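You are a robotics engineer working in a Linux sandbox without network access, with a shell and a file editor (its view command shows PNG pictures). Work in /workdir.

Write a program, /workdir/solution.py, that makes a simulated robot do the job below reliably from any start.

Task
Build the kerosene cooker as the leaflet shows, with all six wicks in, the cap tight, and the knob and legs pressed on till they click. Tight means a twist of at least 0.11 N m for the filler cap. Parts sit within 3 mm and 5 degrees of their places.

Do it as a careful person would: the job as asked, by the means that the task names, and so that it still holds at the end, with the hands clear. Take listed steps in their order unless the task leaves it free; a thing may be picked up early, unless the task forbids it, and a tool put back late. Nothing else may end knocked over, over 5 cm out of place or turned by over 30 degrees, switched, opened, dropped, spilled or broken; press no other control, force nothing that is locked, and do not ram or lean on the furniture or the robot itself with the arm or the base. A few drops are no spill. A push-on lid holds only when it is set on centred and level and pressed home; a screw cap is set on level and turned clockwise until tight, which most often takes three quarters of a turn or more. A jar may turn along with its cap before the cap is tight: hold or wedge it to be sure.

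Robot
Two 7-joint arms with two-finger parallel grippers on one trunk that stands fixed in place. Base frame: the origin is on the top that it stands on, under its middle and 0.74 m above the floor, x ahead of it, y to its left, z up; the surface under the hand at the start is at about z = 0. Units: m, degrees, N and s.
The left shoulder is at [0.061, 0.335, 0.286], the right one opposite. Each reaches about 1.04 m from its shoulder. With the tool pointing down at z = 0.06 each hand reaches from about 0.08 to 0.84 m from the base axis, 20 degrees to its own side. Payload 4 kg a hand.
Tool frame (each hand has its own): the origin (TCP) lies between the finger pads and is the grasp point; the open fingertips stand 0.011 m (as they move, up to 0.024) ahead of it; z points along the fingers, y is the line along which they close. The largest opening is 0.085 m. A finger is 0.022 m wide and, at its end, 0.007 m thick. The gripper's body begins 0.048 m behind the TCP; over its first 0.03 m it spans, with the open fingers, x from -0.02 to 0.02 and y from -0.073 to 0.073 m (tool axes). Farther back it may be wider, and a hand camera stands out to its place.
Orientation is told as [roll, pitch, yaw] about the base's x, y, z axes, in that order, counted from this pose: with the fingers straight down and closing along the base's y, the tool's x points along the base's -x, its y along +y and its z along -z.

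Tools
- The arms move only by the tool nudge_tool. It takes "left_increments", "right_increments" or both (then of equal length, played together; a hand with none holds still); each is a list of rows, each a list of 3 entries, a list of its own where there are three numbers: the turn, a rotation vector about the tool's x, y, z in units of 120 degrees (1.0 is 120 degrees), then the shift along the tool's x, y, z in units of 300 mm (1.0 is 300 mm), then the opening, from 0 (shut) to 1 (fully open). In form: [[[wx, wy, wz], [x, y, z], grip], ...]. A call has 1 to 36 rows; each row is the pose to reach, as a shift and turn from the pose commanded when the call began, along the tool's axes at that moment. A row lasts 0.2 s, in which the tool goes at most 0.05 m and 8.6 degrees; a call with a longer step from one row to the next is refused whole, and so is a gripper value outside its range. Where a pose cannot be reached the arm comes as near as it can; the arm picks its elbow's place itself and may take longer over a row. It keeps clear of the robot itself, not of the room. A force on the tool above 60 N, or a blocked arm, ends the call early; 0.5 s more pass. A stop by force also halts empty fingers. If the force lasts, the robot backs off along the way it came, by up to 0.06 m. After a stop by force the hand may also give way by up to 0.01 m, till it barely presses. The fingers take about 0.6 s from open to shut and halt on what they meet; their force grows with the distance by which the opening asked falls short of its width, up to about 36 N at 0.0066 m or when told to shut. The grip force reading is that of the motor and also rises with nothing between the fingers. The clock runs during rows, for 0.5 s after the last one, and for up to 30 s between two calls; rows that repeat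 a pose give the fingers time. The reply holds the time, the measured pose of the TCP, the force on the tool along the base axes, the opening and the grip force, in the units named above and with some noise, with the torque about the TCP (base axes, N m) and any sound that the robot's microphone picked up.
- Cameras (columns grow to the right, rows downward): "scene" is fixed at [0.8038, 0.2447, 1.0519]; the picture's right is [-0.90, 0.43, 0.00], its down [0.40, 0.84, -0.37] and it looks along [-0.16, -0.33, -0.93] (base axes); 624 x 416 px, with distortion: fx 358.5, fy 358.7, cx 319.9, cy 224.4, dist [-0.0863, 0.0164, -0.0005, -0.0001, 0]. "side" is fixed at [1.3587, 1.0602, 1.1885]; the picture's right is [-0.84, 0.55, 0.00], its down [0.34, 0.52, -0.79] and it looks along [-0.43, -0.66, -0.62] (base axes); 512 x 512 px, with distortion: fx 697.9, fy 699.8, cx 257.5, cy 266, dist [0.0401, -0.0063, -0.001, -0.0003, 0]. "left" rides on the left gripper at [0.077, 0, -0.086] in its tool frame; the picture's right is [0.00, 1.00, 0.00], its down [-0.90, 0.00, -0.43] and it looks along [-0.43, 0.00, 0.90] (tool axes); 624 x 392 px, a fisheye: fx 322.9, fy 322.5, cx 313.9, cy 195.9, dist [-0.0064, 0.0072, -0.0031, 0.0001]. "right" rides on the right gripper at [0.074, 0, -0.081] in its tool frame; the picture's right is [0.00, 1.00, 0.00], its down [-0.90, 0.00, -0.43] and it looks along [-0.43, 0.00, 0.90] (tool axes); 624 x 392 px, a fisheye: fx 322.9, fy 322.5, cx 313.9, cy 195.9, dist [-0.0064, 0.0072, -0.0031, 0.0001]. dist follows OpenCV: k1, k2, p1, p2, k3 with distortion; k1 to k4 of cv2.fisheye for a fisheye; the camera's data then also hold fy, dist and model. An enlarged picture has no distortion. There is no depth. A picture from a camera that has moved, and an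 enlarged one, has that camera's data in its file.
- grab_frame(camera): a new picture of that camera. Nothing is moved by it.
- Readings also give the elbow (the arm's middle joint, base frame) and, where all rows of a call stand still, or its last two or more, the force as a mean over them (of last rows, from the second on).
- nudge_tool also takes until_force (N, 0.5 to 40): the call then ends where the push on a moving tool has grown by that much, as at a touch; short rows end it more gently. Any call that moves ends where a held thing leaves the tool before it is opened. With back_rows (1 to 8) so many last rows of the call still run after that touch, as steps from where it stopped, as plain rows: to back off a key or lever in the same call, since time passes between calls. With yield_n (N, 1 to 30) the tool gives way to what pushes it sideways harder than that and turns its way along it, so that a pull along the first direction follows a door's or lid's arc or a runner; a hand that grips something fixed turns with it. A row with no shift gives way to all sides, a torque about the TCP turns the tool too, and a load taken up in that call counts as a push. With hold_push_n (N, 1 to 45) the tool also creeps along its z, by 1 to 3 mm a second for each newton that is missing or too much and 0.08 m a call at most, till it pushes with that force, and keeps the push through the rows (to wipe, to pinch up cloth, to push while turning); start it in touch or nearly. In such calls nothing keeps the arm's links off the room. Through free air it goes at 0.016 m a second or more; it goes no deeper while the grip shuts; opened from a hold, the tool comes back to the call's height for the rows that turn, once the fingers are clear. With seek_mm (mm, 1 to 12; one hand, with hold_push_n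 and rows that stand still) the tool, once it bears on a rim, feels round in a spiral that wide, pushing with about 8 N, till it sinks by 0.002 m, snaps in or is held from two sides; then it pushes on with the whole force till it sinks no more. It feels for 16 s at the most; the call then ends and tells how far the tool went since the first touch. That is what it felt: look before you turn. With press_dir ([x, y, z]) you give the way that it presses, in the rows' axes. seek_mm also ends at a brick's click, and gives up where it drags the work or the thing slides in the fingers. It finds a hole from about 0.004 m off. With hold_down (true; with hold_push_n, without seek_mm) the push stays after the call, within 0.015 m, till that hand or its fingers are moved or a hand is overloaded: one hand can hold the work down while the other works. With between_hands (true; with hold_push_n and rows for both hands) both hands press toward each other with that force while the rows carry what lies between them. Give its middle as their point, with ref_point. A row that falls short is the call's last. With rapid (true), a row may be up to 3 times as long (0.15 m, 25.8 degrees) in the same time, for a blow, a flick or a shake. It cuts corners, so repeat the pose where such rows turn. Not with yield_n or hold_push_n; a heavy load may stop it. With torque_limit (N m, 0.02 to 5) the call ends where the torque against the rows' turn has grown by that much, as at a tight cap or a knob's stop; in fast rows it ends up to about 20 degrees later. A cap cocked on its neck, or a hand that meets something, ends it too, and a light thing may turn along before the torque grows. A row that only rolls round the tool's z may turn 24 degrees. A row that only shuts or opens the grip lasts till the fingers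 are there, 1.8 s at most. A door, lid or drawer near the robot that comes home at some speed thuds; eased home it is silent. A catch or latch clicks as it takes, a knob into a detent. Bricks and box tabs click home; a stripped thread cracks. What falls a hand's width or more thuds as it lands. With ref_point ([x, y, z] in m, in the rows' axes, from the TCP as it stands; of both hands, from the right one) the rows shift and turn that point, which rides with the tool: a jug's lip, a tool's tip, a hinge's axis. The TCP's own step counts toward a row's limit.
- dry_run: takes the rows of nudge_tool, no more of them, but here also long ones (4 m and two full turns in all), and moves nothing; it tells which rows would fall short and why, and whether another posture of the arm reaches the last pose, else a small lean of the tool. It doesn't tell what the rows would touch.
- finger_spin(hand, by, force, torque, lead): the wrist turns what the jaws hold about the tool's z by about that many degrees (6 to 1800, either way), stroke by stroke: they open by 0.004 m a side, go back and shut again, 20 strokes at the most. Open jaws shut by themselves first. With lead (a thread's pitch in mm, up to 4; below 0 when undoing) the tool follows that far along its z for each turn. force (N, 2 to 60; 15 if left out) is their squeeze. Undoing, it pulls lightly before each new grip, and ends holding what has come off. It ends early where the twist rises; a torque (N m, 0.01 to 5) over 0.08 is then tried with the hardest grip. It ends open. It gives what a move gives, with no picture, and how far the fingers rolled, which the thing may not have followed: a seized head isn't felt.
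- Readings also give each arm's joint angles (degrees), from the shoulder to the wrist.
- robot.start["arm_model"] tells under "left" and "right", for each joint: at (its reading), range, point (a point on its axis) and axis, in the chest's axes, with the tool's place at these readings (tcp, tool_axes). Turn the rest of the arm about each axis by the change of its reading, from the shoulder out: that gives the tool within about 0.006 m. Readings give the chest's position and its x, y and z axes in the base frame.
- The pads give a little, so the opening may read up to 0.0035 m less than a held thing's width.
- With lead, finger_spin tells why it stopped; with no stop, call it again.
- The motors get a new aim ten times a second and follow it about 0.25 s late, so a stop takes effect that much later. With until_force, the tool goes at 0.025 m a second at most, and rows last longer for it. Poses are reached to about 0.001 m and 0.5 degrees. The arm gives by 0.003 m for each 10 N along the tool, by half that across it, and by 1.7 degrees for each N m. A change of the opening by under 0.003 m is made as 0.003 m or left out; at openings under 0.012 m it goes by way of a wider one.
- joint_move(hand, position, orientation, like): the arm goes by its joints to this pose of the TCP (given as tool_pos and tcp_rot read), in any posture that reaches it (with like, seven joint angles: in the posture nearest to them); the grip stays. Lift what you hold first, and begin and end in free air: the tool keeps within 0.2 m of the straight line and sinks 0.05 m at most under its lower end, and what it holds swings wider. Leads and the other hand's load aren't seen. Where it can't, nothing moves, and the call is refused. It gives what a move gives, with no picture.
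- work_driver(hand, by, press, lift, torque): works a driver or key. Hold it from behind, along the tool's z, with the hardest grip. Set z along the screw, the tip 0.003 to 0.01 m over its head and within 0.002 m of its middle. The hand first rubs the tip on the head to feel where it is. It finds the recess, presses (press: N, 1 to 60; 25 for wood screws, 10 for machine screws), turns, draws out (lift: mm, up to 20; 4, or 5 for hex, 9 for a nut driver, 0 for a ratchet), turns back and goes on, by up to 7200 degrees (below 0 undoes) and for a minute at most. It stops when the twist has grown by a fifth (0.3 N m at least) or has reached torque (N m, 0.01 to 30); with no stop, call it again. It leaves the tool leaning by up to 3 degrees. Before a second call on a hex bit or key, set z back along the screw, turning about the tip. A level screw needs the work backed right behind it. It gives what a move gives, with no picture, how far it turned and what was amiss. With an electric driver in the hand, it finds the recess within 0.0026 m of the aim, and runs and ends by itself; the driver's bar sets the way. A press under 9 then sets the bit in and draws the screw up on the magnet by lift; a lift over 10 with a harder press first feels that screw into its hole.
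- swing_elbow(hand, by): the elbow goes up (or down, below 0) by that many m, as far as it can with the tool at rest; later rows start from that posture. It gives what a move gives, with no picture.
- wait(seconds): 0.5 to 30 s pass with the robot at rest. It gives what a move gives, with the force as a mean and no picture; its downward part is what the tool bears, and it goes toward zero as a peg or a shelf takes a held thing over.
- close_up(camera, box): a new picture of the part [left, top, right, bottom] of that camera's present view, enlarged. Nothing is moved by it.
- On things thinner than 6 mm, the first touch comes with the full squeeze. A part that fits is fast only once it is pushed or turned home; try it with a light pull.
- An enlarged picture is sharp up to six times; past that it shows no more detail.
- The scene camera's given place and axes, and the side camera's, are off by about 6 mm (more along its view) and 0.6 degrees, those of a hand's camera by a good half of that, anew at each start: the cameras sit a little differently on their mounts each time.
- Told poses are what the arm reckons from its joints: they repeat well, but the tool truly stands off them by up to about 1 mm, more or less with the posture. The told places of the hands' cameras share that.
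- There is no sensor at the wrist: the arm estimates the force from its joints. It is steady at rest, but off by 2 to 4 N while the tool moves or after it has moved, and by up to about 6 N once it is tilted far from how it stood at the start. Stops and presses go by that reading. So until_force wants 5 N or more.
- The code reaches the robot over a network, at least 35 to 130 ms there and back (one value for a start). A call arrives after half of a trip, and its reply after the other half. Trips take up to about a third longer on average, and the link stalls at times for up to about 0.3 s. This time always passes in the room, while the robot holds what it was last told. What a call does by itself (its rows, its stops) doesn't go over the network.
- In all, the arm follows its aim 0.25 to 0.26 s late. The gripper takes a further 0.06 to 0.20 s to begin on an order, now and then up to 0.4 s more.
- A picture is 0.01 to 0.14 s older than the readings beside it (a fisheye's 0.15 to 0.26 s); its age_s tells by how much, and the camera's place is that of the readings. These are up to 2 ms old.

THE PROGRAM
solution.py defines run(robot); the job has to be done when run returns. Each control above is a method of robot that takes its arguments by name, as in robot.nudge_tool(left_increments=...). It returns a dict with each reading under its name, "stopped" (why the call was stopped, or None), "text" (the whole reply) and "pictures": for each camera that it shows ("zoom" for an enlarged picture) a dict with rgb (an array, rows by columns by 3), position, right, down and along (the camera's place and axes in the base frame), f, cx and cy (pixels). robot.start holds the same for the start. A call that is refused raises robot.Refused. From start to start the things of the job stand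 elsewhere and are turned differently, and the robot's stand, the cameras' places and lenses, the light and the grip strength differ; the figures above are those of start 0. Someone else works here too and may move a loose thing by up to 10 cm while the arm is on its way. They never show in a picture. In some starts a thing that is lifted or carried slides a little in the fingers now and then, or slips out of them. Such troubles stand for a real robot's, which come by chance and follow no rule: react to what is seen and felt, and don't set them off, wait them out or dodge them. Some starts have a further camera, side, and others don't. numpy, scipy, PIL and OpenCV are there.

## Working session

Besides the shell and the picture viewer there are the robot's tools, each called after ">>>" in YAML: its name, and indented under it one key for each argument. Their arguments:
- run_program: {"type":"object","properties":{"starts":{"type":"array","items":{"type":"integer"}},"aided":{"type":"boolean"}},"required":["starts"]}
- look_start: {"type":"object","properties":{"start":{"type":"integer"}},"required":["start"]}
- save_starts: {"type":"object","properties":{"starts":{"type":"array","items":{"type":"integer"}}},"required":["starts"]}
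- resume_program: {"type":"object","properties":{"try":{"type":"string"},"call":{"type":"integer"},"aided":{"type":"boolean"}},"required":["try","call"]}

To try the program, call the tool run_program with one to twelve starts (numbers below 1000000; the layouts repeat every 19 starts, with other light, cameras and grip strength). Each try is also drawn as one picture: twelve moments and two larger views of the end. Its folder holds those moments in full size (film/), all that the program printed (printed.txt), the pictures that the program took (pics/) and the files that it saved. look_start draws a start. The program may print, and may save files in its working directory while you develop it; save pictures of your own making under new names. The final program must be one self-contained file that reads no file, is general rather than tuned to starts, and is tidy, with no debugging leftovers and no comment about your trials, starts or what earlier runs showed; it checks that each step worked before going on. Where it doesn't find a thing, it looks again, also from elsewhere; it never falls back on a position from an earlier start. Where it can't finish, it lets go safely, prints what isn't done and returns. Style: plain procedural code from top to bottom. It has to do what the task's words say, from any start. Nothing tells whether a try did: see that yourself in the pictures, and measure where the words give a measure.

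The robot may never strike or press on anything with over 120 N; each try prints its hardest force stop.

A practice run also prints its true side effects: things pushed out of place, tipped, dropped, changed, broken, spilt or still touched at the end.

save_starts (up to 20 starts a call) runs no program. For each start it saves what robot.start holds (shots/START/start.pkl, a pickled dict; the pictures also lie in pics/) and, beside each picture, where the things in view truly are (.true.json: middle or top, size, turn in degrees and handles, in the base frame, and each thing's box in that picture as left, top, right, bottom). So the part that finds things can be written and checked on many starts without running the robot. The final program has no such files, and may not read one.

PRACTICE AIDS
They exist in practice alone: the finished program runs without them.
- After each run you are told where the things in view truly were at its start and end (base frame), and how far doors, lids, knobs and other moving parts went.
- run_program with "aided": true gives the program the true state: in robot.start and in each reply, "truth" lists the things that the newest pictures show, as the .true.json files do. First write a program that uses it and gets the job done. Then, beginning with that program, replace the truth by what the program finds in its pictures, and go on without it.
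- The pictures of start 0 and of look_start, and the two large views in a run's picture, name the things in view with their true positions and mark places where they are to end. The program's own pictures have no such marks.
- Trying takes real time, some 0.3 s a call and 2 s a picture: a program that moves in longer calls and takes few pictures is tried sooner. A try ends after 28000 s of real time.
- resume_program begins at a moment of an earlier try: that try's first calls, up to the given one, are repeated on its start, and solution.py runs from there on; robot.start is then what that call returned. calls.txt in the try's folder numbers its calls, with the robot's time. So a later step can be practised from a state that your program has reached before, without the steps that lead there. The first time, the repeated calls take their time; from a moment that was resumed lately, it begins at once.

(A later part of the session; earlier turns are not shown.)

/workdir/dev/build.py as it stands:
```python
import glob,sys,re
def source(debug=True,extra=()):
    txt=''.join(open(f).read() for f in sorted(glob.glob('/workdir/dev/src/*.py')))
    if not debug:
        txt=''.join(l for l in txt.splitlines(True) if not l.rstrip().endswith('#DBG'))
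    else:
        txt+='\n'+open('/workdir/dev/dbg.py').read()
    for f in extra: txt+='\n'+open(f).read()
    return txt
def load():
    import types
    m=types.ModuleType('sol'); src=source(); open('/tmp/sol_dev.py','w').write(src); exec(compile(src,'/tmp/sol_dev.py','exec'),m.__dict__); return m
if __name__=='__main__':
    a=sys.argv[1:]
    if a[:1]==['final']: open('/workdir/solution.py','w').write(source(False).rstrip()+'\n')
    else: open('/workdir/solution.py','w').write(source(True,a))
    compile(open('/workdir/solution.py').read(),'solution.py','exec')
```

```bash
cd /workdir; cat dev/src/80_work.py
```

```text
# ---------------------------------------------------------------- taking and putting down

def lose_sight(name, point):
    S.last_seen[name] = np.array(point)
    S.things.pop(name, None)
    raise Again(f"the {name} is not where it was")


def look_again(hand, name):
    """Measures a thing from just above it, and looks around if it is not as it was."""
    kind, expected = S.things[name]
    middle = middle_of(kind, expected)
    view = photograph(hand, middle, size_of(kind) + 0.015)
    T, share = refit(name, kind, expected, [view])
    if share < 0.55:
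        score, T = settle_on(name, kind, [view], middle, 0.012, 0.0015)
        note("second look", name, share, score, fmt(T))  #DBG
        T, share = refit(name, kind, T, [view], 1.0)
        if score < 0.45 or share < 0.45:
            lose_sight(name, middle)
    T = keep_spin(kind, expected, right_way_round(name, kind, T, [view]))
    note("look", name, share, fmt(T), np.round((T - expected)[:3, 3] / MM, 1))  #DBG
    S.things[name] = (kind, T)
    return T


def check_load(hand):
    held = S.held[hand]
    if width_of(hand) < held.width - 2.5 * MM:
        del S.held[hand]
        print(f"the {held.name} slipped out of the fingers")
        note("dropped", held.name, fmt(tool_pose(hand) @ held.pose))  #DBG
        lose_sight(held.name, middle_of(held.kind, tool_pose(hand) @ held.pose))


def take(name, plan):
    hand, (kind, expected) = plan.hand, S.things[name]
    note("take", name, hand, "lean", plan.grip.lean, plan.grip.from_top, "cost", plan.cost)  #DBG
    make_way(hand)
    S.opening[hand] = plan.width
    hover = shifted(plan.pick, UP * HOVER)
    travel(hand, hover)
    if off_pose(hand, hover):
        straighten(hand)
        raise Again("the arm did not get there")
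    T = look_again(hand, name)
    if np.linalg.norm((T - expected)[:3, 3]) > 0.005 or turn_between(T, expected) > 6:
        raise Again(f"the {name} lies otherwise than planned")
    pick = T @ inverse(expected) @ plan.pick
    line_to(hand, shifted(pick, UP * min(0.045, SHAPES[kind].height / 2 + 0.012)))
    line_to(hand, pick, 0.004, rest=1, until_force=10)
    if tool_pose(hand)[2, 3] > pick[2, 3] + 0.0025:
        line_to(hand, hover, rest=1)
        raise Again("the fingers met something")
    set_opening(hand, 0)
    note("gripped", width_of(hand) / MM, S.reading[hand + "_finger_force"], np.round((tool_pose(hand) - pick)[:3, 3] / MM, 1))  #DBG
    if not -3.6 * MM < width_of(hand) - plan.grip.thickness < 2.5 * MM or width_of(hand) < 1.2 * MM:
        set_opening(hand, plan.width)
        line_to(hand, hover, rest=1)
        raise Again(f"the fingers missed the {name}")
    in_tool = inverse(tool_pose(hand)) @ T
    in_tool[1, 3] = (inverse(pick) @ T)[1, 3]
    S.held[hand] = SimpleNamespace(name=name, kind=kind, pose=in_tool, width=width_of(hand), grip=plan.grip)
    rise(hand, 0.03, 0.008)
    check_load(hand)


def carry(hand, goal):
    """Brings the load to a pose in free air."""
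    for _ in range(2):
        tool = goal @ inverse(S.held[hand].pose)
        travel(hand, tool)
        check_load(hand)
        if not off_pose(hand, tool):
            return
    raise Trouble(f"the arm cannot bring the {S.held[hand].name} to its place")


def measure_load(hand):
    """Finds how the load really sits in the fingers; it may have slid or swung."""
    held = S.held[hand]
    kind, hiding = held.kind, others_than()
    view = photograph(hand, middle_of(kind, tool_pose(hand) @ held.pose), size_of(kind) + 0.008)
    check_load(hand)
    expected, pads = view.tool @ held.pose, view.tool @ pose(UP * 0.015)
    T, share = fit(kind, expected, [view], (0.8, 0.5, 0.4, 0.5, 0.8, 0.5), pads, hiding)
    loose, loose_share = fit(kind, expected, [view], (2.5, 0.5, 3, 1, 5, 1), pads, hiding, coarse=1.6 * MM)
    if max(share, loose_share) < 0.6:
        slides = [shifted(pads @ turn_y(swing) @ inverse(pads) @ expected, -UP * down * MM)
                  for swing in range(-24, 25, 3) for down in range(-6, 16, 2)]
        for _, rough in best_matches(kind, [view], slides, grid((0, 0), 0.003, 0.0015), 0.0015, 3):
            other = fit(kind, rough, [view], (1.5, 1.5, 1.5, 1, 2, 1), pads, hiding)
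            loose, loose_share = max((loose, loose_share), other, key=lambda found: found[1])
    note("load", share, np.round((inverse(view.tool) @ T - held.pose)[:3, 3] / MM, 1), turn_between(T, expected), "loose", loose_share, np.round((inverse(view.tool) @ loose - held.pose)[:3, 3] / MM, 1), turn_between(loose, expected))  #DBG
    if loose_share > share + 0.05:
        T, share = loose, loose_share
    if share > 0.35:
        held.pose = inverse(view.tool) @ keep_spin(kind, expected, T)


def let_go(hand):
    held = S.held.pop(hand)
    S.things[held.name] = (held.kind, tool_pose(hand) @ held.pose)
    set_opening(hand, held.grip.release)
    rise(hand, HOVER, rest=1)


def lower(hand, goal, force, deeper=1.5 * MM):
    """Lowers the load to a pose, slowly at the end. Returns by how much it stays above it."""
    tool = goal @ inverse(S.held[hand].pose)
    start, end = tool_pose(hand), shifted(tool, -UP * deeper)
    near = shifted(tool, UP * min(0.024, start[2, 3] - tool[2, 3]))
    reply = play(hand, between(start, near, 0.004) + between(near, end, 0.002) + [end], until_force=force)
    check_load(hand)
    short = (tool_pose(hand) @ S.held[hand].pose - goal)[:3, 3]
    note("lowered", np.round(short / MM, 1), bool(reply["stopped"]), reply[hand + "_wrist_force"], reply.get("heard", ""))  #DBG
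    return short[2]


def free_spots(name, near):
    """Level places on the boards and the table with room around them, the handiest first."""
    kind, cloud = S.things[name][0], obstacles([name])
    corners = [apply(T, SHAPES["board"].lines[:, :3]) for other, T in S.things.values() if other == "board"]
    table = cv2.convexHull(np.vstack(corners + list(S.shoulder.values()))[:, :2].astype(np.float32))
    spots = np.c_[(spots := grid(near, 0.3, 0.02)), np.zeros(len(spots))]
    size = size_of(kind)
    spots[:, 2] = floor_under(spots, size + 0.008)
    sound = (spots[:, 2] == floor_under(spots, -size - 0.008)) & (spots[:, 2] <= BOARD_TOP)
    spots = spots[sound & [cv2.pointPolygonTest(table, tuple(spot[:2]), True) > size + 0.02 for spot in spots]]
    cloud = cloud[cloud[:, 2] > BOARD_TOP + 0.002][::2]
    room = np.array([np.linalg.norm(cloud[:, :2] - spot[:2], axis=1).min() for spot in spots]) - size
    merit = np.minimum(room, 0.07) - 0.12 * np.linalg.norm(spots[:, :2] - near[:2], axis=1)
    chosen = []
    for k in np.argsort(-merit):
        if room[k] > 0.012 and all(np.linalg.norm(spots[k] - other) > 0.06 for other in chosen):
            chosen.append(spots[k])
    return chosen[:8]


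def put_down(hand, goal):
    carry(hand, shifted(goal, UP * 0.02))
    measure_load(hand)
    held = S.held[hand]
    goal = keep_spin(held.kind, tool_pose(hand) @ held.pose, goal) if tilt_of(goal) < 1 else goal
    line_to(hand, shifted(goal, UP * 0.012) @ inverse(held.pose), 0.008)
    lower(hand, goal, 6, 0.3 * MM)
    let_go(hand)
    S.things[held.name] = (held.kind, goal)


def set_aside(name, plan_onward):
    """Stands a thing up on a free spot from which it can be taken to its place. One that is upside
    down or hemmed in is first laid on its side."""
    kind, T = S.things[name]
    spots = free_spots(name, T[:3, 3])
    turns = [turn_z(a) for a in range(0, 360, 15)]
    on_side = [pose(UP * SHAPES[kind].radius) @ turn @ turn_y(side) @ pose(-UP * SHAPES[kind].height / 2)
               for turn in turns for side in (90, -90)]
    for stances in ([turns] if SHAPES[kind].radius > 0.01 else []) + ([on_side] if kind in CAN_LIE else []):
        plans = []
        for spot in spots:
            plan = plan_move(name, T, [shifted(stance, spot) for stance in stances], GRIPS[kind], 0.04)
            onward = plan and (plan_onward(plan.goal) or tilt_of(plan.goal) > 45 and plan_move(
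                name, plan.goal, [shifted(turn, spot) for turn in turns], GRIPS[kind], 0.04))
            if onward:
                plans.append((plan.cost + onward.cost + 0.15 * len(plans), plan))
            if len(plans) == 3:
                break
        if plans:
            plan = min(plans, key=lambda choice: choice[0])[1]
            note("set aside", name, fmt(plan.goal))  #DBG
            take(name, plan)
            put_down(plan.hand, plan.goal)
            return
    raise Trouble(f"there is no way to grip the {name}")


# ---------------------------------------------------------------- building

def step(name, kind, at, seat, entry):
    """A part goes at (x, y) on the tank, with its foot at the height seat; it engages below entry."""
    return SimpleNamespace(name=name, kind=kind, seat=pose(np.array([*at, seat]) * MM), depth=(entry - seat) * MM)


STEPS = ([step("knob", "knob", SPINDLE, 60, 73), step("cap", "cap", NECK, 57.5, 66)]
         + [step(f"wick {k + 1}", "wick", at, 67, 87) for k, at in enumerate(TUBES)]
         + [step("small sleeve", "small sleeve", (0, 0), 67.5, 79), step("wide sleeve", "wide sleeve", (0, 0), 61.5, 67.5),
            step("spreader", "spreader", (0, 0), 125.5, 132.5), step("shield", "shield", (0, 0), 55, 61.5)]
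         + [step(f"leg {k + 1}", "leg", at, 55.3, 70) for k, at in enumerate(SOCKETS)]
         + [step("ring", "ring", (0, 0), 163.3, 176.3)])


def seat_of(job):
    return S.things["tank"][1] @ job.seat


def move_tank(T):
    """Notes the tank's new pose, and with it that of all that is on it."""
    change = pose(T[:3, 3]) @ turn_z(heading(T[:3, 0])) @ inverse(S.things["tank"][1])
    for name in ["tank"] + S.done:
        S.things[name] = (S.things[name][0], change @ S.things[name][1])


def measure_place(hand, job):
    """Measures the tank afresh around a part's place. Returns how far that place has moved."""
    held, tank, seat = S.held.get(hand), S.things["tank"][1], seat_of(job)
    point = apply(tank, (*job.seat[:2, 3] * 0.7, 0.065))
    view = photograph(hand, point, 0.075 if SHAPES[job.kind].radius < 0.015 and job.kind != "leg" else 0.11)
    hiding = others_than("tank") + ([(held.kind, view.tool @ held.pose)] if held else [])
    T, share = fit("tank", tank, [view], (1.5, 1.5, 0.4, 0.05, 0.05, 0.5), pose(point), hiding, coarse=1.2 * MM)
    note("tank", share, fmt(T), np.round((T - tank)[:3, 3] / MM, 1))  #DBG
    if share < 0.5:
        T = find_tank(hand)
    move_tank(T)
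    return np.linalg.norm((seat_of(job) - seat)[:3, 3])


def find_tank(hand):
    """Looks for the tank from higher up, where it has been moved."""
    tank, held = S.things["tank"][1], S.held.get(hand)
    view = look_at(hand, apply(tank, UP * 0.06), 0.2, 0.36, off_axis=-8 if held else 12)
    rough = best_matches("tank", [view], [pose(turn=tank[:3, :3]) @ turn_z(a) for a in range(-45, 46, 3)],
                         grid(tank[:2, 3], 0.12, 0.003), 0.003)[0][1]
    T, share = fit("tank", rough, [view], (4, 4, 0.4, 0.05, 0.05, 3), coarse=1.6 * MM)
    note("find tank", share, fmt(T))  #DBG
    return T if share > 0.3 else tank


def hover_height(job):
    return lift_needed(seat_of(job), box_around(job.kind), obstacles([job.name]), 0.0) + 0.018


def plan_mount(job, T):
    grips = [grip for grip in GRIPS[job.kind] if grip.from_top
             and abs(grip.lean) <= {"cap": 0, "wick": 61, "leg": 61}.get(job.kind, 30)]
    seat = seat_of(job)
    return plan_move(job.name, T, [seat @ spin for spin in spins_of(job.kind)], grips, hover_height(job),
                     seat[:3, 3] + UP * (job.depth + 0.002) if job.kind == "leg" else None)


def insert(hand, job, goal):
    """Lowers the load into its place. Where it lands on a rim, it is measured again and tried a little
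    to either side along the line of sight, in which a picture tells least."""
    held, above = S.held[hand], hover_height(job)
    in_tank = keep_spin(job.kind, inverse(S.things["tank"][1]) @ goal, job.seat)
    for _ in range(3):
        carry(hand, shifted(S.things["tank"][1] @ in_tank, UP * above))
        if measure_place(hand, job) < 0.008 and not off_pose(hand, shifted(
                S.things["tank"][1] @ in_tank, UP * above) @ inverse(held.pose)):
            break
    for aside in (0, 0, 1.5, -1.5, 3, -3):
        measure_load(hand)
        sight = unit((apply(tool_pose(hand), S.mount[hand][:3, 3]) - seat_of(job)[:3, 3]) * (1, 1, 0))
        goal = shifted(S.things["tank"][1] @ in_tank, sight * aside * MM)
        line_to(hand, shifted(goal, UP * (above - 0.009)) @ inverse(held.pose), 0.006)
        if lower(hand, goal, 11) < (job.depth - 0.003 if job.kind in ("knob", "cap", "leg", "wick") else 0.003):
            return
        line_to(hand, shifted(goal, UP * above) @ inverse(held.pose), 0.008, rest=1)
        measure_place(hand, job)
    raise Trouble(f"the {job.name} does not go into its place")


def clicked(reply):
    return any(sound in str(reply.get("heard", "")) for sound in ("snap", "click"))


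def press_home(hand, job):
    """Presses a knob or leg on, first in the grip, then with the shut fingertips."""
    held = S.held[hand]
    end = shifted(tool_pose(hand), -UP * ((tool_pose(hand) @ held.pose - seat_of(job))[2, 3] + 0.006))
    reply = line_to(hand, end, 0.001, rest=2, until_force=22)
    note("press", np.round((tool_pose(hand) @ held.pose - seat_of(job))[:3, 3] / MM, 1), bool(reply["stopped"]), reply[hand + "_wrist_force"], reply.get("heard", ""))  #DBG
    let_go(hand)
    S.things[job.name] = (job.kind, seat_of(job))
    return clicked(reply)


def push_on(job):
    top = seat_of(job) @ pose(UP * SHAPES[job.kind].height)
    cloud, choices = obstacles([job.name]), []
    for hand in HANDS:
        for lean in (0, 15, -15, 28, -28):
            tips = pose((0, 3.5 * MM * (job.kind == "leg"), 0)) @ turn_y(lean) @ DOWN @ pose(
                (9.5 * MM * -np.sign(lean), 0, -finger_tip(0)))
            choices += [(cost + abs(lean) / 8 + np.abs(joints - joints_of(hand)).max() / 200, hand, T)
                        for cost, T, joints in usable(hand, [top @ spin @ tips for spin in spins_of("knob")], 0, cloud, 0.03)]
    if not choices:
        raise Trouble(f"no hand can press the {job.name}")
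    _, hand, T = min(choices, key=lambda choice: choice[0])
    make_way(hand)
    S.opening[hand] = 0
    travel(hand, shifted(T, UP * 0.03))
    line_to(hand, shifted(T, UP * 0.012))
    for force in (25, 38):
        reply = line_to(hand, shifted(T, -UP * 0.014), 0.0015, rest=2, until_force=force)
        note("push", np.round((tool_pose(hand) - T)[:3, 3] / MM, 1), bool(reply["stopped"]), reply[hand + "_wrist_force"], reply.get("heard", ""))  #DBG
        if clicked(reply):
            break
    line_to(hand, shifted(T, UP * 0.03))
    S.opening[hand] = 0.04
    rise(hand, 0.02, rest=2)
    return hand, clicked(reply)


def screw_on(hand, job):
    """Turns the cap till the wrist feels it tight."""
    held = S.held.pop(hand)
    for _ in range(3):
        reply = command("finger_spin", hand=hand, by=1080, torque=0.18, lead=2.0)
        note("spin", reply["stopped"], reply.get("fingers rolled"), reply.get("heard", ""), np.round((tool_pose(hand) @ held.pose - seat_of(job))[:3, 3] / MM, 1))  #DBG
        if reply["stopped"]:
            break
    S.things[job.name] = (job.kind, seat_of(job))
    S.opening[hand] = width_of(hand)
    rise(hand, HOVER, rest=1)
    return "twist" in str(reply["stopped"])


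def check_seat(hand, job):
    """Looks whether a part sits in its place; otherwise notes where it is."""
    kind = job.kind
    seat = keep_spin(kind, S.things[job.name][1], seat_of(job))
    view = photograph(hand, middle_of(kind, seat), size_of(kind) + 0.02)
    hiding = others_than(job.name)
    T, share = max((fit(kind, shifted(seat, UP * up), [view], (0.6, 0.6, 2, 1, 1, 1), seat, hiding, coarse=1.2 * MM)
                    for up in (0, job.depth / 2)), key=lambda found: found[1])
    off = (T - seat)[:3, 3]
    note("seat", job.name, share, np.round(off / MM, 1), tilt_of(T))  #DBG
    if share < 0.4:
        lose_sight(job.name, middle_of(kind, seat))
    S.things[job.name] = (kind, T)
    if np.linalg.norm(off) > 0.003 + 0.002 * (kind in ("knob", "spreader")) or tilt_of(T) > 4:
        raise Again(f"the {job.name} does not sit right")


def mount(job):
    if job.name not in S.things:
        find(job.name, job.kind)
    plan = plan_mount(job, S.things[job.name][1])
    if plan is None:
        set_aside(job.name, lambda T: plan_mount(job, T))
        raise Again(f"the {job.name} has been set down for a new grip")
    hand = plan.hand
    take(job.name, plan)
    insert(hand, job, plan.goal)
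    fast = True
    if job.kind == "cap":
        fast = screw_on(hand, job)
    elif job.kind not in ("knob", "leg"):
        let_go(hand)
    elif not press_home(hand, job):
        hand, fast = push_on(job)
    check_seat(hand, job)
    if not fast:
        print(f"the {job.name} is in place, but was not felt or heard to go home")
    S.done.append(job.name)


def survey():
    for hand in HANDS:
        go_home(hand)
    find_layout()
    for hand, row, kinds in (("right", "leg", ("shield", "wide sleeve", "small sleeve", "spreader", "cap")),
                             ("left", "wick", ("ring", "knob"))):
        calibrate(hand, yaw_known=bool(S.calibrated))
        survey_board(hand, survey_views(hand, S.things[hand + " board"][1][:3, 3]), row, kinds)


def run(robot):
    set_up(robot)
    try:
        survey()
        for job in STEPS:
            for _ in range(10):
                try:
                    mount(job)
                    break
                except Again as reason:
                    note("again:", reason)  #DBG
                    pass
            else:
                raise Trouble(f"the {job.name} could not be fitted")
    except (Trouble, robot.Refused) as reason:
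        print("stopped:", reason)
        note("stopped:", reason)  #DBG
    for hand in HANDS:
        go_home(hand)
    note("end", len(S.done))  #DBG
```

```bash
cd /workdir; python3 dev/build.py; ls runs | tail -20
```

```text
002_start8
003_start17
004_start8
005_start8
006_start8
007_start1
007_start17
008_start0
009_start11
009_start12
009_start13
009_start15
009_start2
009_start9
010_start3
010_start8
```

>>> run_program:
  starts: [0,3,2,12]
  aided: true

```text
start 0: the program ran to its end; ended at 116 s after 43 calls; force stops 0; side effects: wick raiser is still touched; picture: runs/011_start0/film.png
truly, at the start (base frame, m): cooker tank middle [0.609, -0.059, 0.044], turned -110.0 degrees; wick middle [0.664, 0.151, 0.029], turned 86.0 degrees; wick middle [0.667, 0.191, 0.029], turned 86.0 degrees; wick middle [0.67, 0.231, 0.029], turned 86.0 degrees; wick middle [0.673, 0.271, 0.029], turned 86.0 degrees; wick middle [0.676, 0.311, 0.029], turned 86.0 degrees; wick middle [0.678, 0.351, 0.029], turned 86.0 degrees; small flame sleeve middle [0.668, -0.494, 0.042], turned 123.0 degrees; wide flame sleeve middle [0.556, -0.289, 0.047], turned 89.0 degrees; heat shield middle [0.548, -0.475, 0.059], turned 78.0 degrees; flame spreader middle [0.672, -0.368, 0.022], turned 89.0 degrees; pan ring middle [0.487, 0.218, 0.023], turned 174.0 degrees; filler cap middle [0.673, -0.254, 0.018], turned -152.0 degrees; wick knob middle [0.593, 0.34, 0.018], turned -119.0 degrees; cooker leg middle [0.448, -0.438, 0.07], turned 89.0 degrees; cooker leg middle [0.449, -0.368, 0.07], turned 89.0 degrees
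truly, at the end (base frame, m): cooker tank middle [0.609, -0.059, 0.044], turned -110.0 degrees; wick middle [0.664, 0.151, 0.029], turned 86.0 degrees; wick middle [0.667, 0.191, 0.029], turned 86.0 degrees; wick middle [0.67, 0.231, 0.029], turned 86.0 degrees; wick middle [0.673, 0.271, 0.029], turned 86.0 degrees; wick middle [0.676, 0.311, 0.029], turned 86.0 degrees; wick middle [0.678, 0.351, 0.029], turned 86.0 degrees; small flame sleeve middle [0.668, -0.494, 0.042], turned 123.0 degrees; wide flame sleeve middle [0.556, -0.289, 0.047], turned 89.0 degrees; heat shield middle [0.548, -0.475, 0.059], turned 78.0 degrees; flame spreader middle [0.672, -0.368, 0.022], turned 89.0 degrees; pan ring middle [0.487, 0.218, 0.023], turned 174.0 degrees; filler cap middle [0.673, -0.254, 0.018], turned -152.0 degrees; wick knob middle [0.442, 0.507, 0.324], turned 161.0 degrees; cooker leg middle [0.448, -0.438, 0.07], turned 89.0 degrees; cooker leg middle [0.449, -0.368, 0.07], turned 89.0 degrees
stopped: the arm cannot bring the knob to its place

start 3: the program ran to its end; ended at 395 s after 183 calls; force stops 0; side effects: none; picture: runs/011_start3/film.png
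truly, at the start (base frame, m): cooker tank middle [0.528, -0.078, 0.044], turned 92.0 degrees; wick middle [0.695, 0.144, 0.029], turned 87.0 degrees; wick middle [0.697, 0.184, 0.029], turned 87.0 degrees; wick middle [0.699, 0.224, 0.029], turned 87.0 degrees; wick middle [0.701, 0.264, 0.029], turned 87.0 degrees; wick middle [0.703, 0.304, 0.029], turned 87.0 degrees; wick middle [0.705, 0.344, 0.029], turned 87.0 degrees; small flame sleeve middle [0.66, -0.417, 0.042], turned 12.0 degrees; wide flame sleeve middle [0.552, -0.268, 0.047], turned 90.0 degrees; heat shield middle [0.546, -0.416, 0.059], turned 90.0 degrees; flame spreader middle [0.701, -0.332, 0.022], turned -77.0 degrees; pan ring middle [0.565, 0.197, 0.023], turned 113.0 degrees; filler cap middle [0.7, -0.263, 0.018], turned -111.0 degrees; wick knob middle [0.669, 0.368, 0.018], turned -150.0 degrees; cooker leg middle [0.446, -0.419, 0.07], turned 90.0 degrees; cooker leg middle [0.446, -0.349, 0.07], turned 90.0 degrees
truly, at the end (base frame, m): cooker tank middle [0.605, -0.107, 0.044], turned 64.0 degrees; wick middle [0.695, 0.144, 0.029], turned 87.0 degrees; wick middle [0.697, 0.184, 0.029], turned 87.0 degrees; wick middle [0.699, 0.224, 0.029], turned 87.0 degrees; wick middle [0.701, 0.264, 0.029], turned 87.0 degrees; wick middle [0.703, 0.304, 0.029], turned 87.0 degrees; wick middle [0.705, 0.344, 0.029], turned 87.0 degrees; small flame sleeve middle [0.659, -0.437, 0.042], turned 14.0 degrees; wide flame sleeve middle [0.553, -0.287, 0.047], turned 90.0 degrees; heat shield middle [0.544, -0.434, 0.059], turned 90.0 degrees; flame spreader middle [0.7, -0.35, 0.022], turned -75.0 degrees; pan ring middle [0.565, 0.197, 0.023], turned 113.0 degrees; filler cap middle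 [0.681, -0.143, 0.069], turned 95.0 degrees; wick knob middle [0.599, -0.022, 0.07], turned 38.0 degrees; cooker leg middle [0.439, -0.445, 0.07], turned 83.0 degrees; cooker leg middle [0.443, -0.375, 0.07], turned 86.0 degrees
the cap slipped out of the fingers
the cap slipped out of the fingers
stopped: the cap could not be fitted

start 2: the program ran to its end; ended at 218 s after 110 calls; force stops 0; side effects: wick cap is still touched; picture: runs/011_start2/film.png
truly, at the start (base frame, m): cooker tank middle [0.506, -0.003, 0.044], turned 93.0 degrees; wick middle [0.663, 0.175, 0.029], turned 91.0 degrees; wick middle [0.662, 0.215, 0.029], turned 91.0 degrees; wick middle [0.661, 0.255, 0.029], turned 91.0 degrees; wick middle [0.66, 0.295, 0.029], turned 91.0 degrees; wick middle [0.659, 0.335, 0.029], turned 91.0 degrees; wick middle [0.658, 0.375, 0.029], turned 91.0 degrees; small flame sleeve middle [0.699, -0.454, 0.038], turned -45.0 degrees; wide flame sleeve middle [0.557, -0.189, 0.047], turned 83.0 degrees; heat shield middle [0.534, -0.397, 0.059], turned -89.0 degrees; flame spreader middle [0.65, -0.359, 0.022], turned 64.0 degrees; pan ring middle [0.507, 0.251, 0.023], turned 91.0 degrees; filler cap middle [0.399, -0.262, 0.014], turned -132.0 degrees; wick knob middle [0.474, 0.435, 0.011], turned 0.0 degrees; cooker leg middle [0.438, -0.377, 0.07], turned 89.0 degrees; cooker leg middle [0.439, -0.307, 0.07], turned 89.0 degrees
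truly, at the end (base frame, m): cooker tank middle [0.506, -0.003, 0.044], turned 93.0 degrees; wick middle [0.663, 0.175, 0.029], turned 91.0 degrees; wick middle [0.662, 0.215, 0.029], turned 91.0 degrees; wick middle [0.661, 0.255, 0.029], turned 91.0 degrees; wick middle [0.66, 0.295, 0.029], turned 91.0 degrees; wick middle [0.659, 0.335, 0.029], turned 91.0 degrees; wick middle [0.658, 0.375, 0.029], turned 91.0 degrees; small flame sleeve middle [0.699, -0.454, 0.038], turned -45.0 degrees; wide flame sleeve middle [0.557, -0.189, 0.047], turned 83.0 degrees; heat shield middle [0.534, -0.397, 0.059], turned -89.0 degrees; flame spreader middle [0.65, -0.359, 0.022], turned 64.0 degrees; pan ring middle [0.507, 0.251, 0.023], turned 91.0 degrees; filler cap middle [0.441, 0.508, 0.327], turned -111.0 degrees; wick knob middle [0.46, 0.069, 0.07], turned 148.0 degrees; cooker leg middle [0.438, -0.377, 0.07], turned 89.0 degrees; cooker leg middle [0.439, -0.307, 0.07], turned 89.0 degrees
stopped: the cap does not go into its place

start 12: the program ran to its end; ended at 649 s after 310 calls; force stops 0; side effects: none; picture: runs/011_start12/film.png
truly, at the start (base frame, m): cooker tank middle [0.502, -0.024, 0.044], turned 92.0 degrees; wick middle [0.649, 0.193, 0.029], turned 91.0 degrees; wick middle [0.648, 0.233, 0.029], turned 91.0 degrees; wick middle [0.647, 0.273, 0.029], turned 91.0 degrees; wick middle [0.646, 0.313, 0.029], turned 91.0 degrees; wick middle [0.645, 0.353, 0.029], turned 91.0 degrees; wick middle [0.644, 0.393, 0.029], turned 91.0 degrees; small flame sleeve middle [0.616, -0.331, 0.042], turned 162.0 degrees; wide flame sleeve middle [0.494, -0.213, 0.047], turned 91.0 degrees; heat shield middle [0.599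, -0.447, 0.057], turned 90.0 degrees; flame spreader middle [0.615, -0.238, 0.022], turned 126.0 degrees; pan ring middle [0.489, 0.231, 0.023], turned 118.0 degrees; filler cap middle [0.392, -0.18, 0.018], turned -40.0 degrees; wick knob middle [0.58, 0.428, 0.018], turned -15.0 degrees; cooker leg middle [0.39, -0.365, 0.07], turned 91.0 degrees; cooker leg middle [0.389, -0.295, 0.07], turned 91.0 degrees
truly, at the end (base frame, m): cooker tank middle [0.502, -0.024, 0.044], turned 92.0 degrees; wick middle [0.531, -0.04, 0.087], turned 124.0 degrees; wick middle [0.503, -0.058, 0.087], turned -86.0 degrees; wick middle [0.472, -0.041, 0.087], turned -131.0 degrees; wick middle [0.472, -0.007, 0.087], turned 145.0 degrees; wick middle [0.5, 0.01, 0.087], turned -87.0 degrees; wick middle [0.53, -0.006, 0.087], turned 108.0 degrees; small flame sleeve middle [0.503, -0.023, 0.1], turned 27.0 degrees; wide flame sleeve middle [0.503, -0.023, 0.099], turned -147.0 degrees; heat shield middle [0.503, -0.023, 0.105], turned 15.0 degrees; flame spreader middle [0.502, -0.024, 0.138], turned 7.0 degrees; pan ring middle [0.507, -0.031, 0.177], turned -148.0 degrees; filler cap middle [0.586, -0.021, 0.066], turned 111.0 degrees; wick knob middle [0.457, 0.049, 0.07], turned 91.0 degrees; cooker leg middle [0.546, -0.096, 0.116], turned -133.0 degrees; cooker leg middle [0.417, -0.026, 0.116], turned 62.0 degrees
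```

```bash
cd /workdir; cut -c1-200 runs/011_start12/notes.txt
```

```text
[5 t15 r18 v0] layout 0.355 1.266 0.452
[7 t21 r26 v1] tank [0.75, 0.65, 0.7, 0.66, 0.7, 0.65] [501.2 -23.0 -3.6] tilt 0.4 hd -36 yaw 1.4
[9 t25 r30 v2] tank [0.7] [501.8 -24.5 -3.2] tilt 0.3 hd 14 yaw 1.3
[11 t29 r36 v3] tank [0.74] [502.9 -24.9 -4.0] tilt 0.3 hd 114 yaw 1.3
[14 t35 r43 v4] tank [0.75] [504.3 -23.0 -3.4] tilt 0.5 hd 171 yaw 1.3
[14 t35 r43 v4] calibration right [-0.27  0.95 -3.17  0.27 -0.21  0.17 -1.79 -0.25 -0.29 -0.14] [[0.45, -0.11, -0.08, 0.06, 0.0, 0.09], [-0.48, -0.09, 0.26, 0.1, -0.04, -0.0], [-0.08, -0.02, -0.31, 0.
[19 t43 r55 v6] leg 0.385 0.533 [119.0 -0.6 8.7] tilt 0.0 hd 22 yaw -0.2
[19 t43 r56 v6] shield 0.873 [599.7 -441.8 5.9] tilt 7.4 hd -91 yaw -89.4
[19 t43 r56 v6] wide sleeve 0.603 [495.6 -212.2 9.1] tilt 0.0 hd 167 yaw -0.1
[19 t43 r65 v6] small sleeve 0.668 [616.9 -332.2 8.8] tilt 0.0 hd -145 yaw -0.0
[19 t43 r66 v6] spreader 0.582 [617.1 -239.0 8.8] tilt 0.0 hd 11 yaw 0.0
[19 t43 r71 v6] cap 0.802 [394.2 -179.2 8.9] tilt 0.0 hd -164 yaw 0.0
[22 t64 r91 v7] tank [0.75] [503.9 -25.3 -5.4] tilt 0.4 hd 140 yaw 1.8
[24 t68 r96 v8] tank [0.72] [504.3 -24.3 -5.9] tilt 0.3 hd -174 yaw 1.8
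[26 t72 r102 v9] tank [0.74] [501.2 -20.7 -5.7] tilt 0.4 hd -98 yaw 1.6
[28 t75 r107 v10] tank [0.74] [500.1 -22.4 -5.9] tilt 0.3 hd -20 yaw 1.6
[28 t75 r107 v10] calibration left [ 0.49  0.96 -5.43  0.01  0.35  0.07  1.84 -1.1  -0.28  0.06] [[-0.12, -0.14, 0.44, -0.01, -0.03, 0.06], [0.02, 0.21, -0.32, -0.01, -0.01, 0.0], [0.08, -0.05, -0.08,
[32 t81 r118 v12] wick 0.48 0.533 [-114.2 0.4 9.3] tilt 0.0 hd -167 yaw -0.1
[32 t81 r120 v12] ring 0.521 [496.7 235.9 9.1] tilt 0.0 hd -42 yaw 28.6
[32 t81 r125 v12] knob 0.798 [579.3 428.1 9.1] tilt 0.0 hd -121 yaw -0.1
[32 t81 r125 v12] take knob left lean 0 True cost 0.579
[35 t95 r142 v13] bore knob 1 0.004
[35 t95 r142 v13] look knob 0.61 [579.8 428.0 9.6] tilt 0.1 hd -68 yaw -0.1 [ 0.5 -0.1  0.5]
[38 t100 r149 v13] gripped 22.8 24.9 [0.3 0.3 0. ]
[41 t106 r161 v14] tank 0.716 [502.7 -23.5 -0.3] tilt 0.0 hd -92 yaw 1.7 [ 0.8 -0.1 -0. ]
[42 t106 r163 v15] load 0.763 [ 0.5  0.1 -0.1] 0.277 loose 0.764 [ 0.5  0.1 -0.2] 0.271
[44 t111 r171 v15] lowered [ 0.5 -1.   6.8] True [0.0, -2.4, 2.5] 
[45 t115 r177 v15] press [ 0.7 -1.2 -2.6] False [-0.3, -3.1, 7.0] 
[50 t126 r191 v15] push [-0.3 -0.6  0.8] True [0.6, -0.1, 2.3] snap
[53 t129 r195 v16] seat knob 0.719 [-0.5  0.9  2.7] 0.447
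[53 t129 r196 v16] take cap left lean 0 True cost 1.708
[55 t135 r203 v17] bore cap 1 0.007
[55 t135 r203 v17] look cap 0.738 [392.4 -179.1 8.6] tilt 0.2 hd 149 yaw 0.0 [-1.8  0.1 -0.3]
[58 t140 r209 v17] gripped 25.6 24.8 [1.1 0.5 0.1]
[61 t148 r224 v18] tank 0.77 [501.5 -23.7 -0.1] tilt 0.0 hd 42 yaw 1.8 [-1.2 -0.2  0.2]
[62 t148 r226 v19] load 0.719 [ 0.1  0.1 -0. ] 0.332 loose 0.475 [ 2.1  0.4 -1.4] 10.192
[64 t153 r232 v19] lowered [-0.4 -0.2  3.2] False [-1.3, 0.0, 8.5] 
[65 t209 r327 v19] spin the twist at the wrist rose to the torque asked for 709.0  [-0.4 -0.4 -0.4]
[67 t211 r332 v20] seat cap 0.742 [-0.9 -0.4 -0.5] 0.927
[67 t211 r332 v20] take wick 1 left lean 0 True cost 0.761
[69 t215 r337 v21] look wick 1 0.673 [643.1 393.4 8.8] tilt 0.1 hd -94 yaw -0.0 [ 0.5 -0.4 -0.2]
[72 t220 r343 v21] gripped 7.6 24.4 [0.2 0.6 0.2]
[76 t229 r358 v22] tank 0.785 [502.0 -23.4 0.2] tilt 0.0 hd 142 yaw 1.7 [0.4 0.2 0.2]
[77 t229 r360 v23] load 0.604 [0.  0.4 0.4] 0.382 loose 0.606 [-0.8  0.3  2. ] 0.996
[79 t233 r365 v23] lowered [-0.4  0.1 -1. ] False [-0.4, -0.1, 0.8] 
[82 t236 r370 v24] seat wick 1 0.772 [ 0.6  0.3 -3.3] 0.732
[82 t236 r370 v24] again: the wick 1 does not sit right
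[82 t236 r370 v24] take wick 1 left lean 0 True cost 1.026
[84 t238 r374 v25] look wick 1 0.785 [531.8 -5.4 63.9] tilt 0.7 hd 12 yaw -178.2 [ 0.2 -0.2 -0. ]
[87 t243 r380 v25] gripped 7.6 24.8 [ 0.1 -0.4  1. ]
[91 t253 r397 v26] tank 0.764 [501.6 -23.6 0.0] tilt 0.0 hd -0 yaw 2.4 [-0.4 -0.2 -0.2]
[92 t253 r399 v27] load 0.639 [ 0.4  0.3 -0.6] 0.483 loose 0.688 [ 0.7  0.3 -1.1] 0.342
[94 t256 r405 v27] lowered [-0.  -0.9  0.5] False [-3.0, -3.1, 2.0] 
[97 t259 r410 v28] seat wick 1 0.776 [-0.1 -1.  -2.5] 1.139
[97 t259 r410 v28] take wick 2 left lean 0 True cost 0.746
[99 t263 r415 v29] look wick 2 0.65 [644.7 353.2 8.9] tilt 0.0 hd -128 yaw -0.0 [ 1.  -0.7 -0.1]
[102 t268 r422 v29] gripped 7.6 24.8 [-0.5  0.5 -0.6]
[106 t277 r439 v30] tank 0.844 [502.0 -23.2 -0.2] tilt 0.0 hd 113 yaw 1.7 [ 0.4  0.5 -0.3]
[107 t277 r441 v31] load 0.722 [-0.5 -0.   0.8] 0.567 loose 0.73 [-0.9 -0.   1.5] 0.805
[109 t281 r447 v31] lowered [-0.1  0.  -0.9] False [-0.9, -0.3, 3.3] 
[112 t284 r453 v32] seat wick 2 0.678 [ 0.3 -0.  -2.5] 0.799
[112 t284 r453 v32] take wick 3 left lean 0 True cost 0.642
[114 t287 r458 v33] look wick 3 0.669 [645.4 313.7 8.8] tilt 0.0 hd -0 yaw 0.0 [ 0.6 -0.1 -0.2]
[117 t293 r464 v33] gripped 7.6 25.1 [-0.6 -0.1 -0.7]
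[120 t299 r477 v34] tank 0.837 [501.9 -23.1 -0.0] tilt 0.0 hd 143 yaw 1.5 [-0.   0.1  0.2]
[121 t299 r479 v35] load 0.71 [-0.4  0.   0.7] 0.571 loose 0.722 [-0.9  0.   1.6] 0.845
[123 t304 r485 v35] lowered [-0.5  0.  -0.9] True [-0.6, -0.2, 2.5] 
[126 t306 r490 v36] seat wick 3 0.654 [-0.   0.7 -3.4] 0.835
[126 t306 r490 v36] again: the wick 3 does not sit right
[126 t306 r491 v36] take wick 3 left lean 0 True cost 1.089
[128 t308 r494 v37] look wick 3 0.663 [472.2 -6.0 63.6] tilt 0.8 hd 46 yaw 1.4 [ 0.2  0.2 -0. ]
[131 t314 r501 v37] gripped 7.6 25.0 [-0.1  0.2 -0.2]
[134 t318 r511 v38] tank 0.765 [501.9 -23.3 -0.2] tilt 0.0 hd 152 yaw 1.6 [-0.  -0.1 -0.2]
[135 t318 r513 v39] load 0.737 [-0.1 -0.  -0.9] 0.448 loose 0.76 [ 0.2  0.  -1.5] 0.367
[137 t321 r518 v39] lowered [ 0.4  0.3 15.8] True [-0.6, -0.6, 0.6] 
[140 t324 r523 v40] seat wick 3 0.695 [ 0.   1.  -2.5] 1.495
[140 t324 r523 v40] take wick 4 left lean 0 True cost 0.638
[142 t328 r529 v41] look wick 4 0.636 [646.2 273.2 8.8] tilt 0.1 hd -150 yaw -0.0 [ 0.3 -0.6 -0.2]
[145 t333 r534 v41] gripped 7.6 24.7 [0.7 0.2 0.4]
[148 t340 r547 v42] tank 0.787 [502.1 -23.4 -0.1] tilt 0.0 hd -141 yaw 1.8 [ 0.2 -0.2  0.1]
[149 t340 r549 v43] load 0.707 [-0.3 -0.   0.5] 0.734 loose 0.602 [-1.2 -0.1  2.2] 1.803
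[151 t344 r555 v43] lowered [-0.2  0.1 -1. ] True [-0.4, -1.0, 2.1] 
[154 t347 r560 v44] seat wick 4 0.662 [-0.2 -0.2 -2.3] 0.59
[154 t347 r560 v44] take wick 5 left lean 0 True cost 0.761
[156 t351 r565 v45] look wick 5 0.692 [647.3 233.5 8.9] tilt 0.0 hd -152 yaw -0.0 [ 0.4 -0.3 -0.1]
[159 t356 r570 v45] gripped 7.6 25.2 [-0.5 -0.3  0.4]
[163 t365 r585 v46] tank 0.767 [501.7 -23.5 0.1] tilt 0.0 hd -127 yaw 2.0 [-0.3 -0.1  0.1]
[164 t365 r587 v47] load 0.702 [0.  0.4 0.3] 0.63 loose 0.703 [-0.4  0.4  1.2] 0.894
[166 t369 r592 v47] lowered [ 0.  -0.1 -0.9] False [-0.7, -1.6, 1.8] 
[169 t372 r597 v48] seat wick 5 0.716 [ 0.2  0.4 -2.9] 0.552
[169 t372 r597 v48] take wick 6 left lean 0 True cost 0.566
[171 t375 r602 v49] look wick 6 0.647 [648.3 193.6 8.8] tilt 0.1 hd 138 yaw 0.0 [ 0.2 -0.3 -0.2]
[174 t381 r608 v49] gripped 7.6 25.0 [-0.5 -0.6 -0.5]
[177 t386 r617 v50] tank 0.82 [501.4 -23.7 -0.5] tilt 0.0 hd -19 yaw 2.3 [-0.3 -0.1 -0.5]
[178 t386 r619 v51] load 0.696 [-0.7 -0.2  0.8] 0.653 loose 0.695 [-1.2 -0.2  1.8] 0.925
[180 t389 r625 v51] lowered [-0.2 -0.  -0.4] False [0.6, -2.3, 2.9] 
[183 t392 r631 v52] seat wick 6 0.725 [-0.   0.6 -2.1] 1.044
[183 t392 r631 v52] take small sleeve right lean 0 True cost 0.335
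[186 t400 r642 v53] look small sleeve 0.767 [616.7 -331.1 9.4] tilt 0.3 hd 168 yaw -0.0 [-0.3  1.1  0.6]
[189 t406 r650 v53] gripped 48.4 24.6 [-0.   0.4 -0.7]
[192 t412 r664 v54] tank 0.727 [503.1 -24.3 -0.3] tilt 0.0 hd -63 yaw 1.2 [ 1.6 -0.7  0.2]
[193 t412 r666 v55] load 0.673 [ 0.2 -0.3 -0.2] 0.282 loose 0.464 [ 0.4 -0.4  1.4] 0.622
[195 t418 r676 v55] lowered [ 0.7 -0.1  0.5] False [-1.8, -1.9, 4.8] 
[198 t421 r683 v56] seat small sleeve 0.904 [ 0.7 -0.2  0.7] 0.14
[198 t421 r685 v56] take wide sleeve right lean 0 True cost 1.41
[200 t426 r697 v57] look wide sleeve 0.873 [495.0 -213.1 9.8] tilt 0.2 hd 131 yaw -0.1 [-0.6 -0.9  0.7]
[203 t432 r710 v57] gripped 4.0 21.4 [ 0.3  0.  -0.5]
[206 t439 r731 v58] tank 0.743 [503.1 -23.3 -0.0] tilt 0.0 hd 162 yaw 1.1 [0.1 1.  0.3]
[207 t439 r733 v59] load 0.848 [ 1.2 -0.5  0.5] 0.415 loose 0.854 [ 1.2 -0.5  0.5] 0.31
[209 t447 r754 v59] lowered [0.3 0.8 0.3] False [0.0, -0.5, 3.7] 
[212 t450 r763 v60] seat wide sleeve 0.957 [0.6 0.7 0.3] 0.322
[212 t450 r763 v60] take spreader right lean 0 True cost 0.559
[214 t453 r771 v61] look spreader 0.659 [615.7 -238.1 8.4] tilt 0.3 hd -137 yaw 0.0 [-1.4  0.9 -0.4]
[217 t458 r781 v61] gripped 14.8 24.6 [-0.3 -0.6 -0. ]
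[220 t464 r798 v62] tank 0.763 [503.2 -23.8 -0.1] tilt 0.0 hd -73 yaw 1.1 [ 0.  -0.5 -0.1]
[221 t464 r801 v63] load 0.731 [-1.  -0.2 -0.6] 0.812 loose 0.727 [-1.  -0.2 -0.6] 0.972
[223 t469 r811 v63] lowered [ 0.2 -0.1 -0.3] False [-0.1, -1.1, 3.4] 
[226 t472 r819 v64] seat spreader 0.749 [ 0.2 -0.  -1.2] 0.334
[226 t472 r820 v64] take shield right lean 0 True cost 1.912
[228 t478 r830 v65] look shield 0.928 [599.8 -442.9 8.7] tilt 7.2 hd -90 yaw -89.4 [ 0.1 -1.1  2.8]
[231 t483 r840 v65] gripped 4.0 22.1 [-0.2 -0.3  0.3]
[235 t495 r873 v66] tank 0.797 [502.0 -23.1 -0.9] tilt 0.0 hd -130 yaw 1.2 [-1.2  0.7 -0.8]
[236 t495 r875 v67] load 0.871 [0.2 1.1 1.1] 0.583 loose 0.872 [0.2 1.1 1.2] 0.565
[238 t504 r898 v67] lowered [ 1.  -0.1  1. ] False [0.7, 0.9, 3.4] 
[241 t507 r910 v68] seat shield 0.893 [1.  0.2 0.8] 0.12
[241 t507 r910 v68] take leg 1 left lean 0 True cost 0.534
[245 t521 r936 v69] look leg 1 0.768 [387.8 -224.5 9.0] tilt 0.0 hd -17 yaw 0.0 [-1.8 -0.8 -0. ]
[248 t527 r947 v69] gripped 12.0 24.6 [-0.8 -0.1  0.2]
[251 t534 r966 v70] tank 0.792 [501.9 -23.5 -0.6] tilt 0.0 hd -61 yaw 1.2 [-0.2 -0.4  0.2]
[252 t534 r968 v71] load 0.771 [-0.5 -0.2  0.1] 0.217 loose 0.882 [-0.4 -0.1  2.8] 1.145
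[254 t539 r982 v71] lowered [ 0.1  0.  -1.1] False [-0.6, -1.1, 1.4] 
[255 t541 r990 v71] press [ 0.4 -0.1 -1.4] False [-1.9, -0.2, 9.6] 
[260 t552 r1018 v71] push [ 0.8 -0.5 -0.2] False [-4.6, 1.5, 23.4] snap
[263 t554 r1025 v72] seat leg 1 0.821 [-0.1  0.5 -0.3] 0.182
[263 t554 r1026 v72] take leg 2 right lean 0 True cost 0.665
[266 t564 r1043 v73] look leg 2 0.722 [390.1 -295.3 9.0] tilt 0.3 hd 156 yaw 0.0 [-0.1 -1.5 -0. ]
[269 t570 r1053 v73] gripped 12.0 24.4 [ 0.3  0.1 -1. ]
[272 t576 r1068 v74] tank 0.746 [503.1 -24.0 -0.1] tilt 0.0 hd -156 yaw 1.3 [ 1.2 -0.4  0.5]
[273 t576 r1070 v75] load 0.783 [ 0.6 -0.5 -0.1] 0.71 loose 0.725 [ 5.3 -0.6  7.1] 6.174
[275 t581 r1082 v75] lowered [-0.4  0.2  1.1] False [-2.1, 0.3, 6.6] 
[276 t583 r1092 v75] press [ 0.8  1.6 -0. ] False [-2.7, -2.7, 13.9] snap
[279 t588 r1104 v76] seat leg 2 0.799 [-0.2  0.3  0.5] 0.179
[279 t588 r1104 v76] take leg 3 right lean 0 True cost 0.734
[281 t592 r1112 v77] look leg 3 0.773 [391.0 -365.1 9.0] tilt 0.1 hd 37 yaw -0.0 [ 0.2 -1.4 -0. ]
[284 t598 r1123 v77] gripped 12.0 24.5 [0.9 0.4 0.2]
[287 t605 r1142 v78] tank 0.825 [502.9 -22.9 -0.1] tilt 0.0 hd -102 yaw 1.2 [-0.2  1.   0. ]
[288 t605 r1144 v79] load 0.795 [-0.2 -0.1  0. ] 0.199 loose 0.709 [ 0.2 -0.1  1.5] 0.951
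[290 t610 r1157 v79] lowered [-0.3 -0.5  0.8] False [-0.6, -1.9, 4.9] 
[291 t612 r1166 v79] press [ 0.4 -0.3 -0.5] False [-2.3, -3.4, 14.8] snap
[294 t616 r1175 v80] seat leg 3 0.817 [ 0.1 -0.  -0. ] 0.263
[294 t616 r1175 v80] take ring left lean 0 True cost 0.456
[297 t624 r1190 v81] second look ring 0.427 0.541 [497.3 235.5 9.1] tilt 0.1 hd 139 yaw 28.7
[297 t624 r1190 v81] look ring 0.499 [497.3 235.6 9.1] tilt 0.1 hd 141 yaw 28.7 [ 0.6 -0.3  0. ]
[300 t630 r1202 v81] gripped 6.0 24.4 [0.8 0.4 0.6]
[303 t636 r1221 v82] tank 0.7 [501.3 -22.3 0.1] tilt 0.0 hd -53 yaw 2.2 [-1.7  0.6  0.3]
[304 t636 r1223 v83] load 0.722 [-0.7  0.1 -2. ] 0.474 loose 0.732 [-0.6  0.1 -2.1] 0.342
[306 t640 r1236 v83] lowered [ 0.7 -0.1  1.8] False [0.0, -0.4, 5.3] 
[309 t644 r1244 v84] seat ring 0.72 [ 0.9 -0.3  2.4] 0.131
[310 t649 r1251 v84] end 16
```

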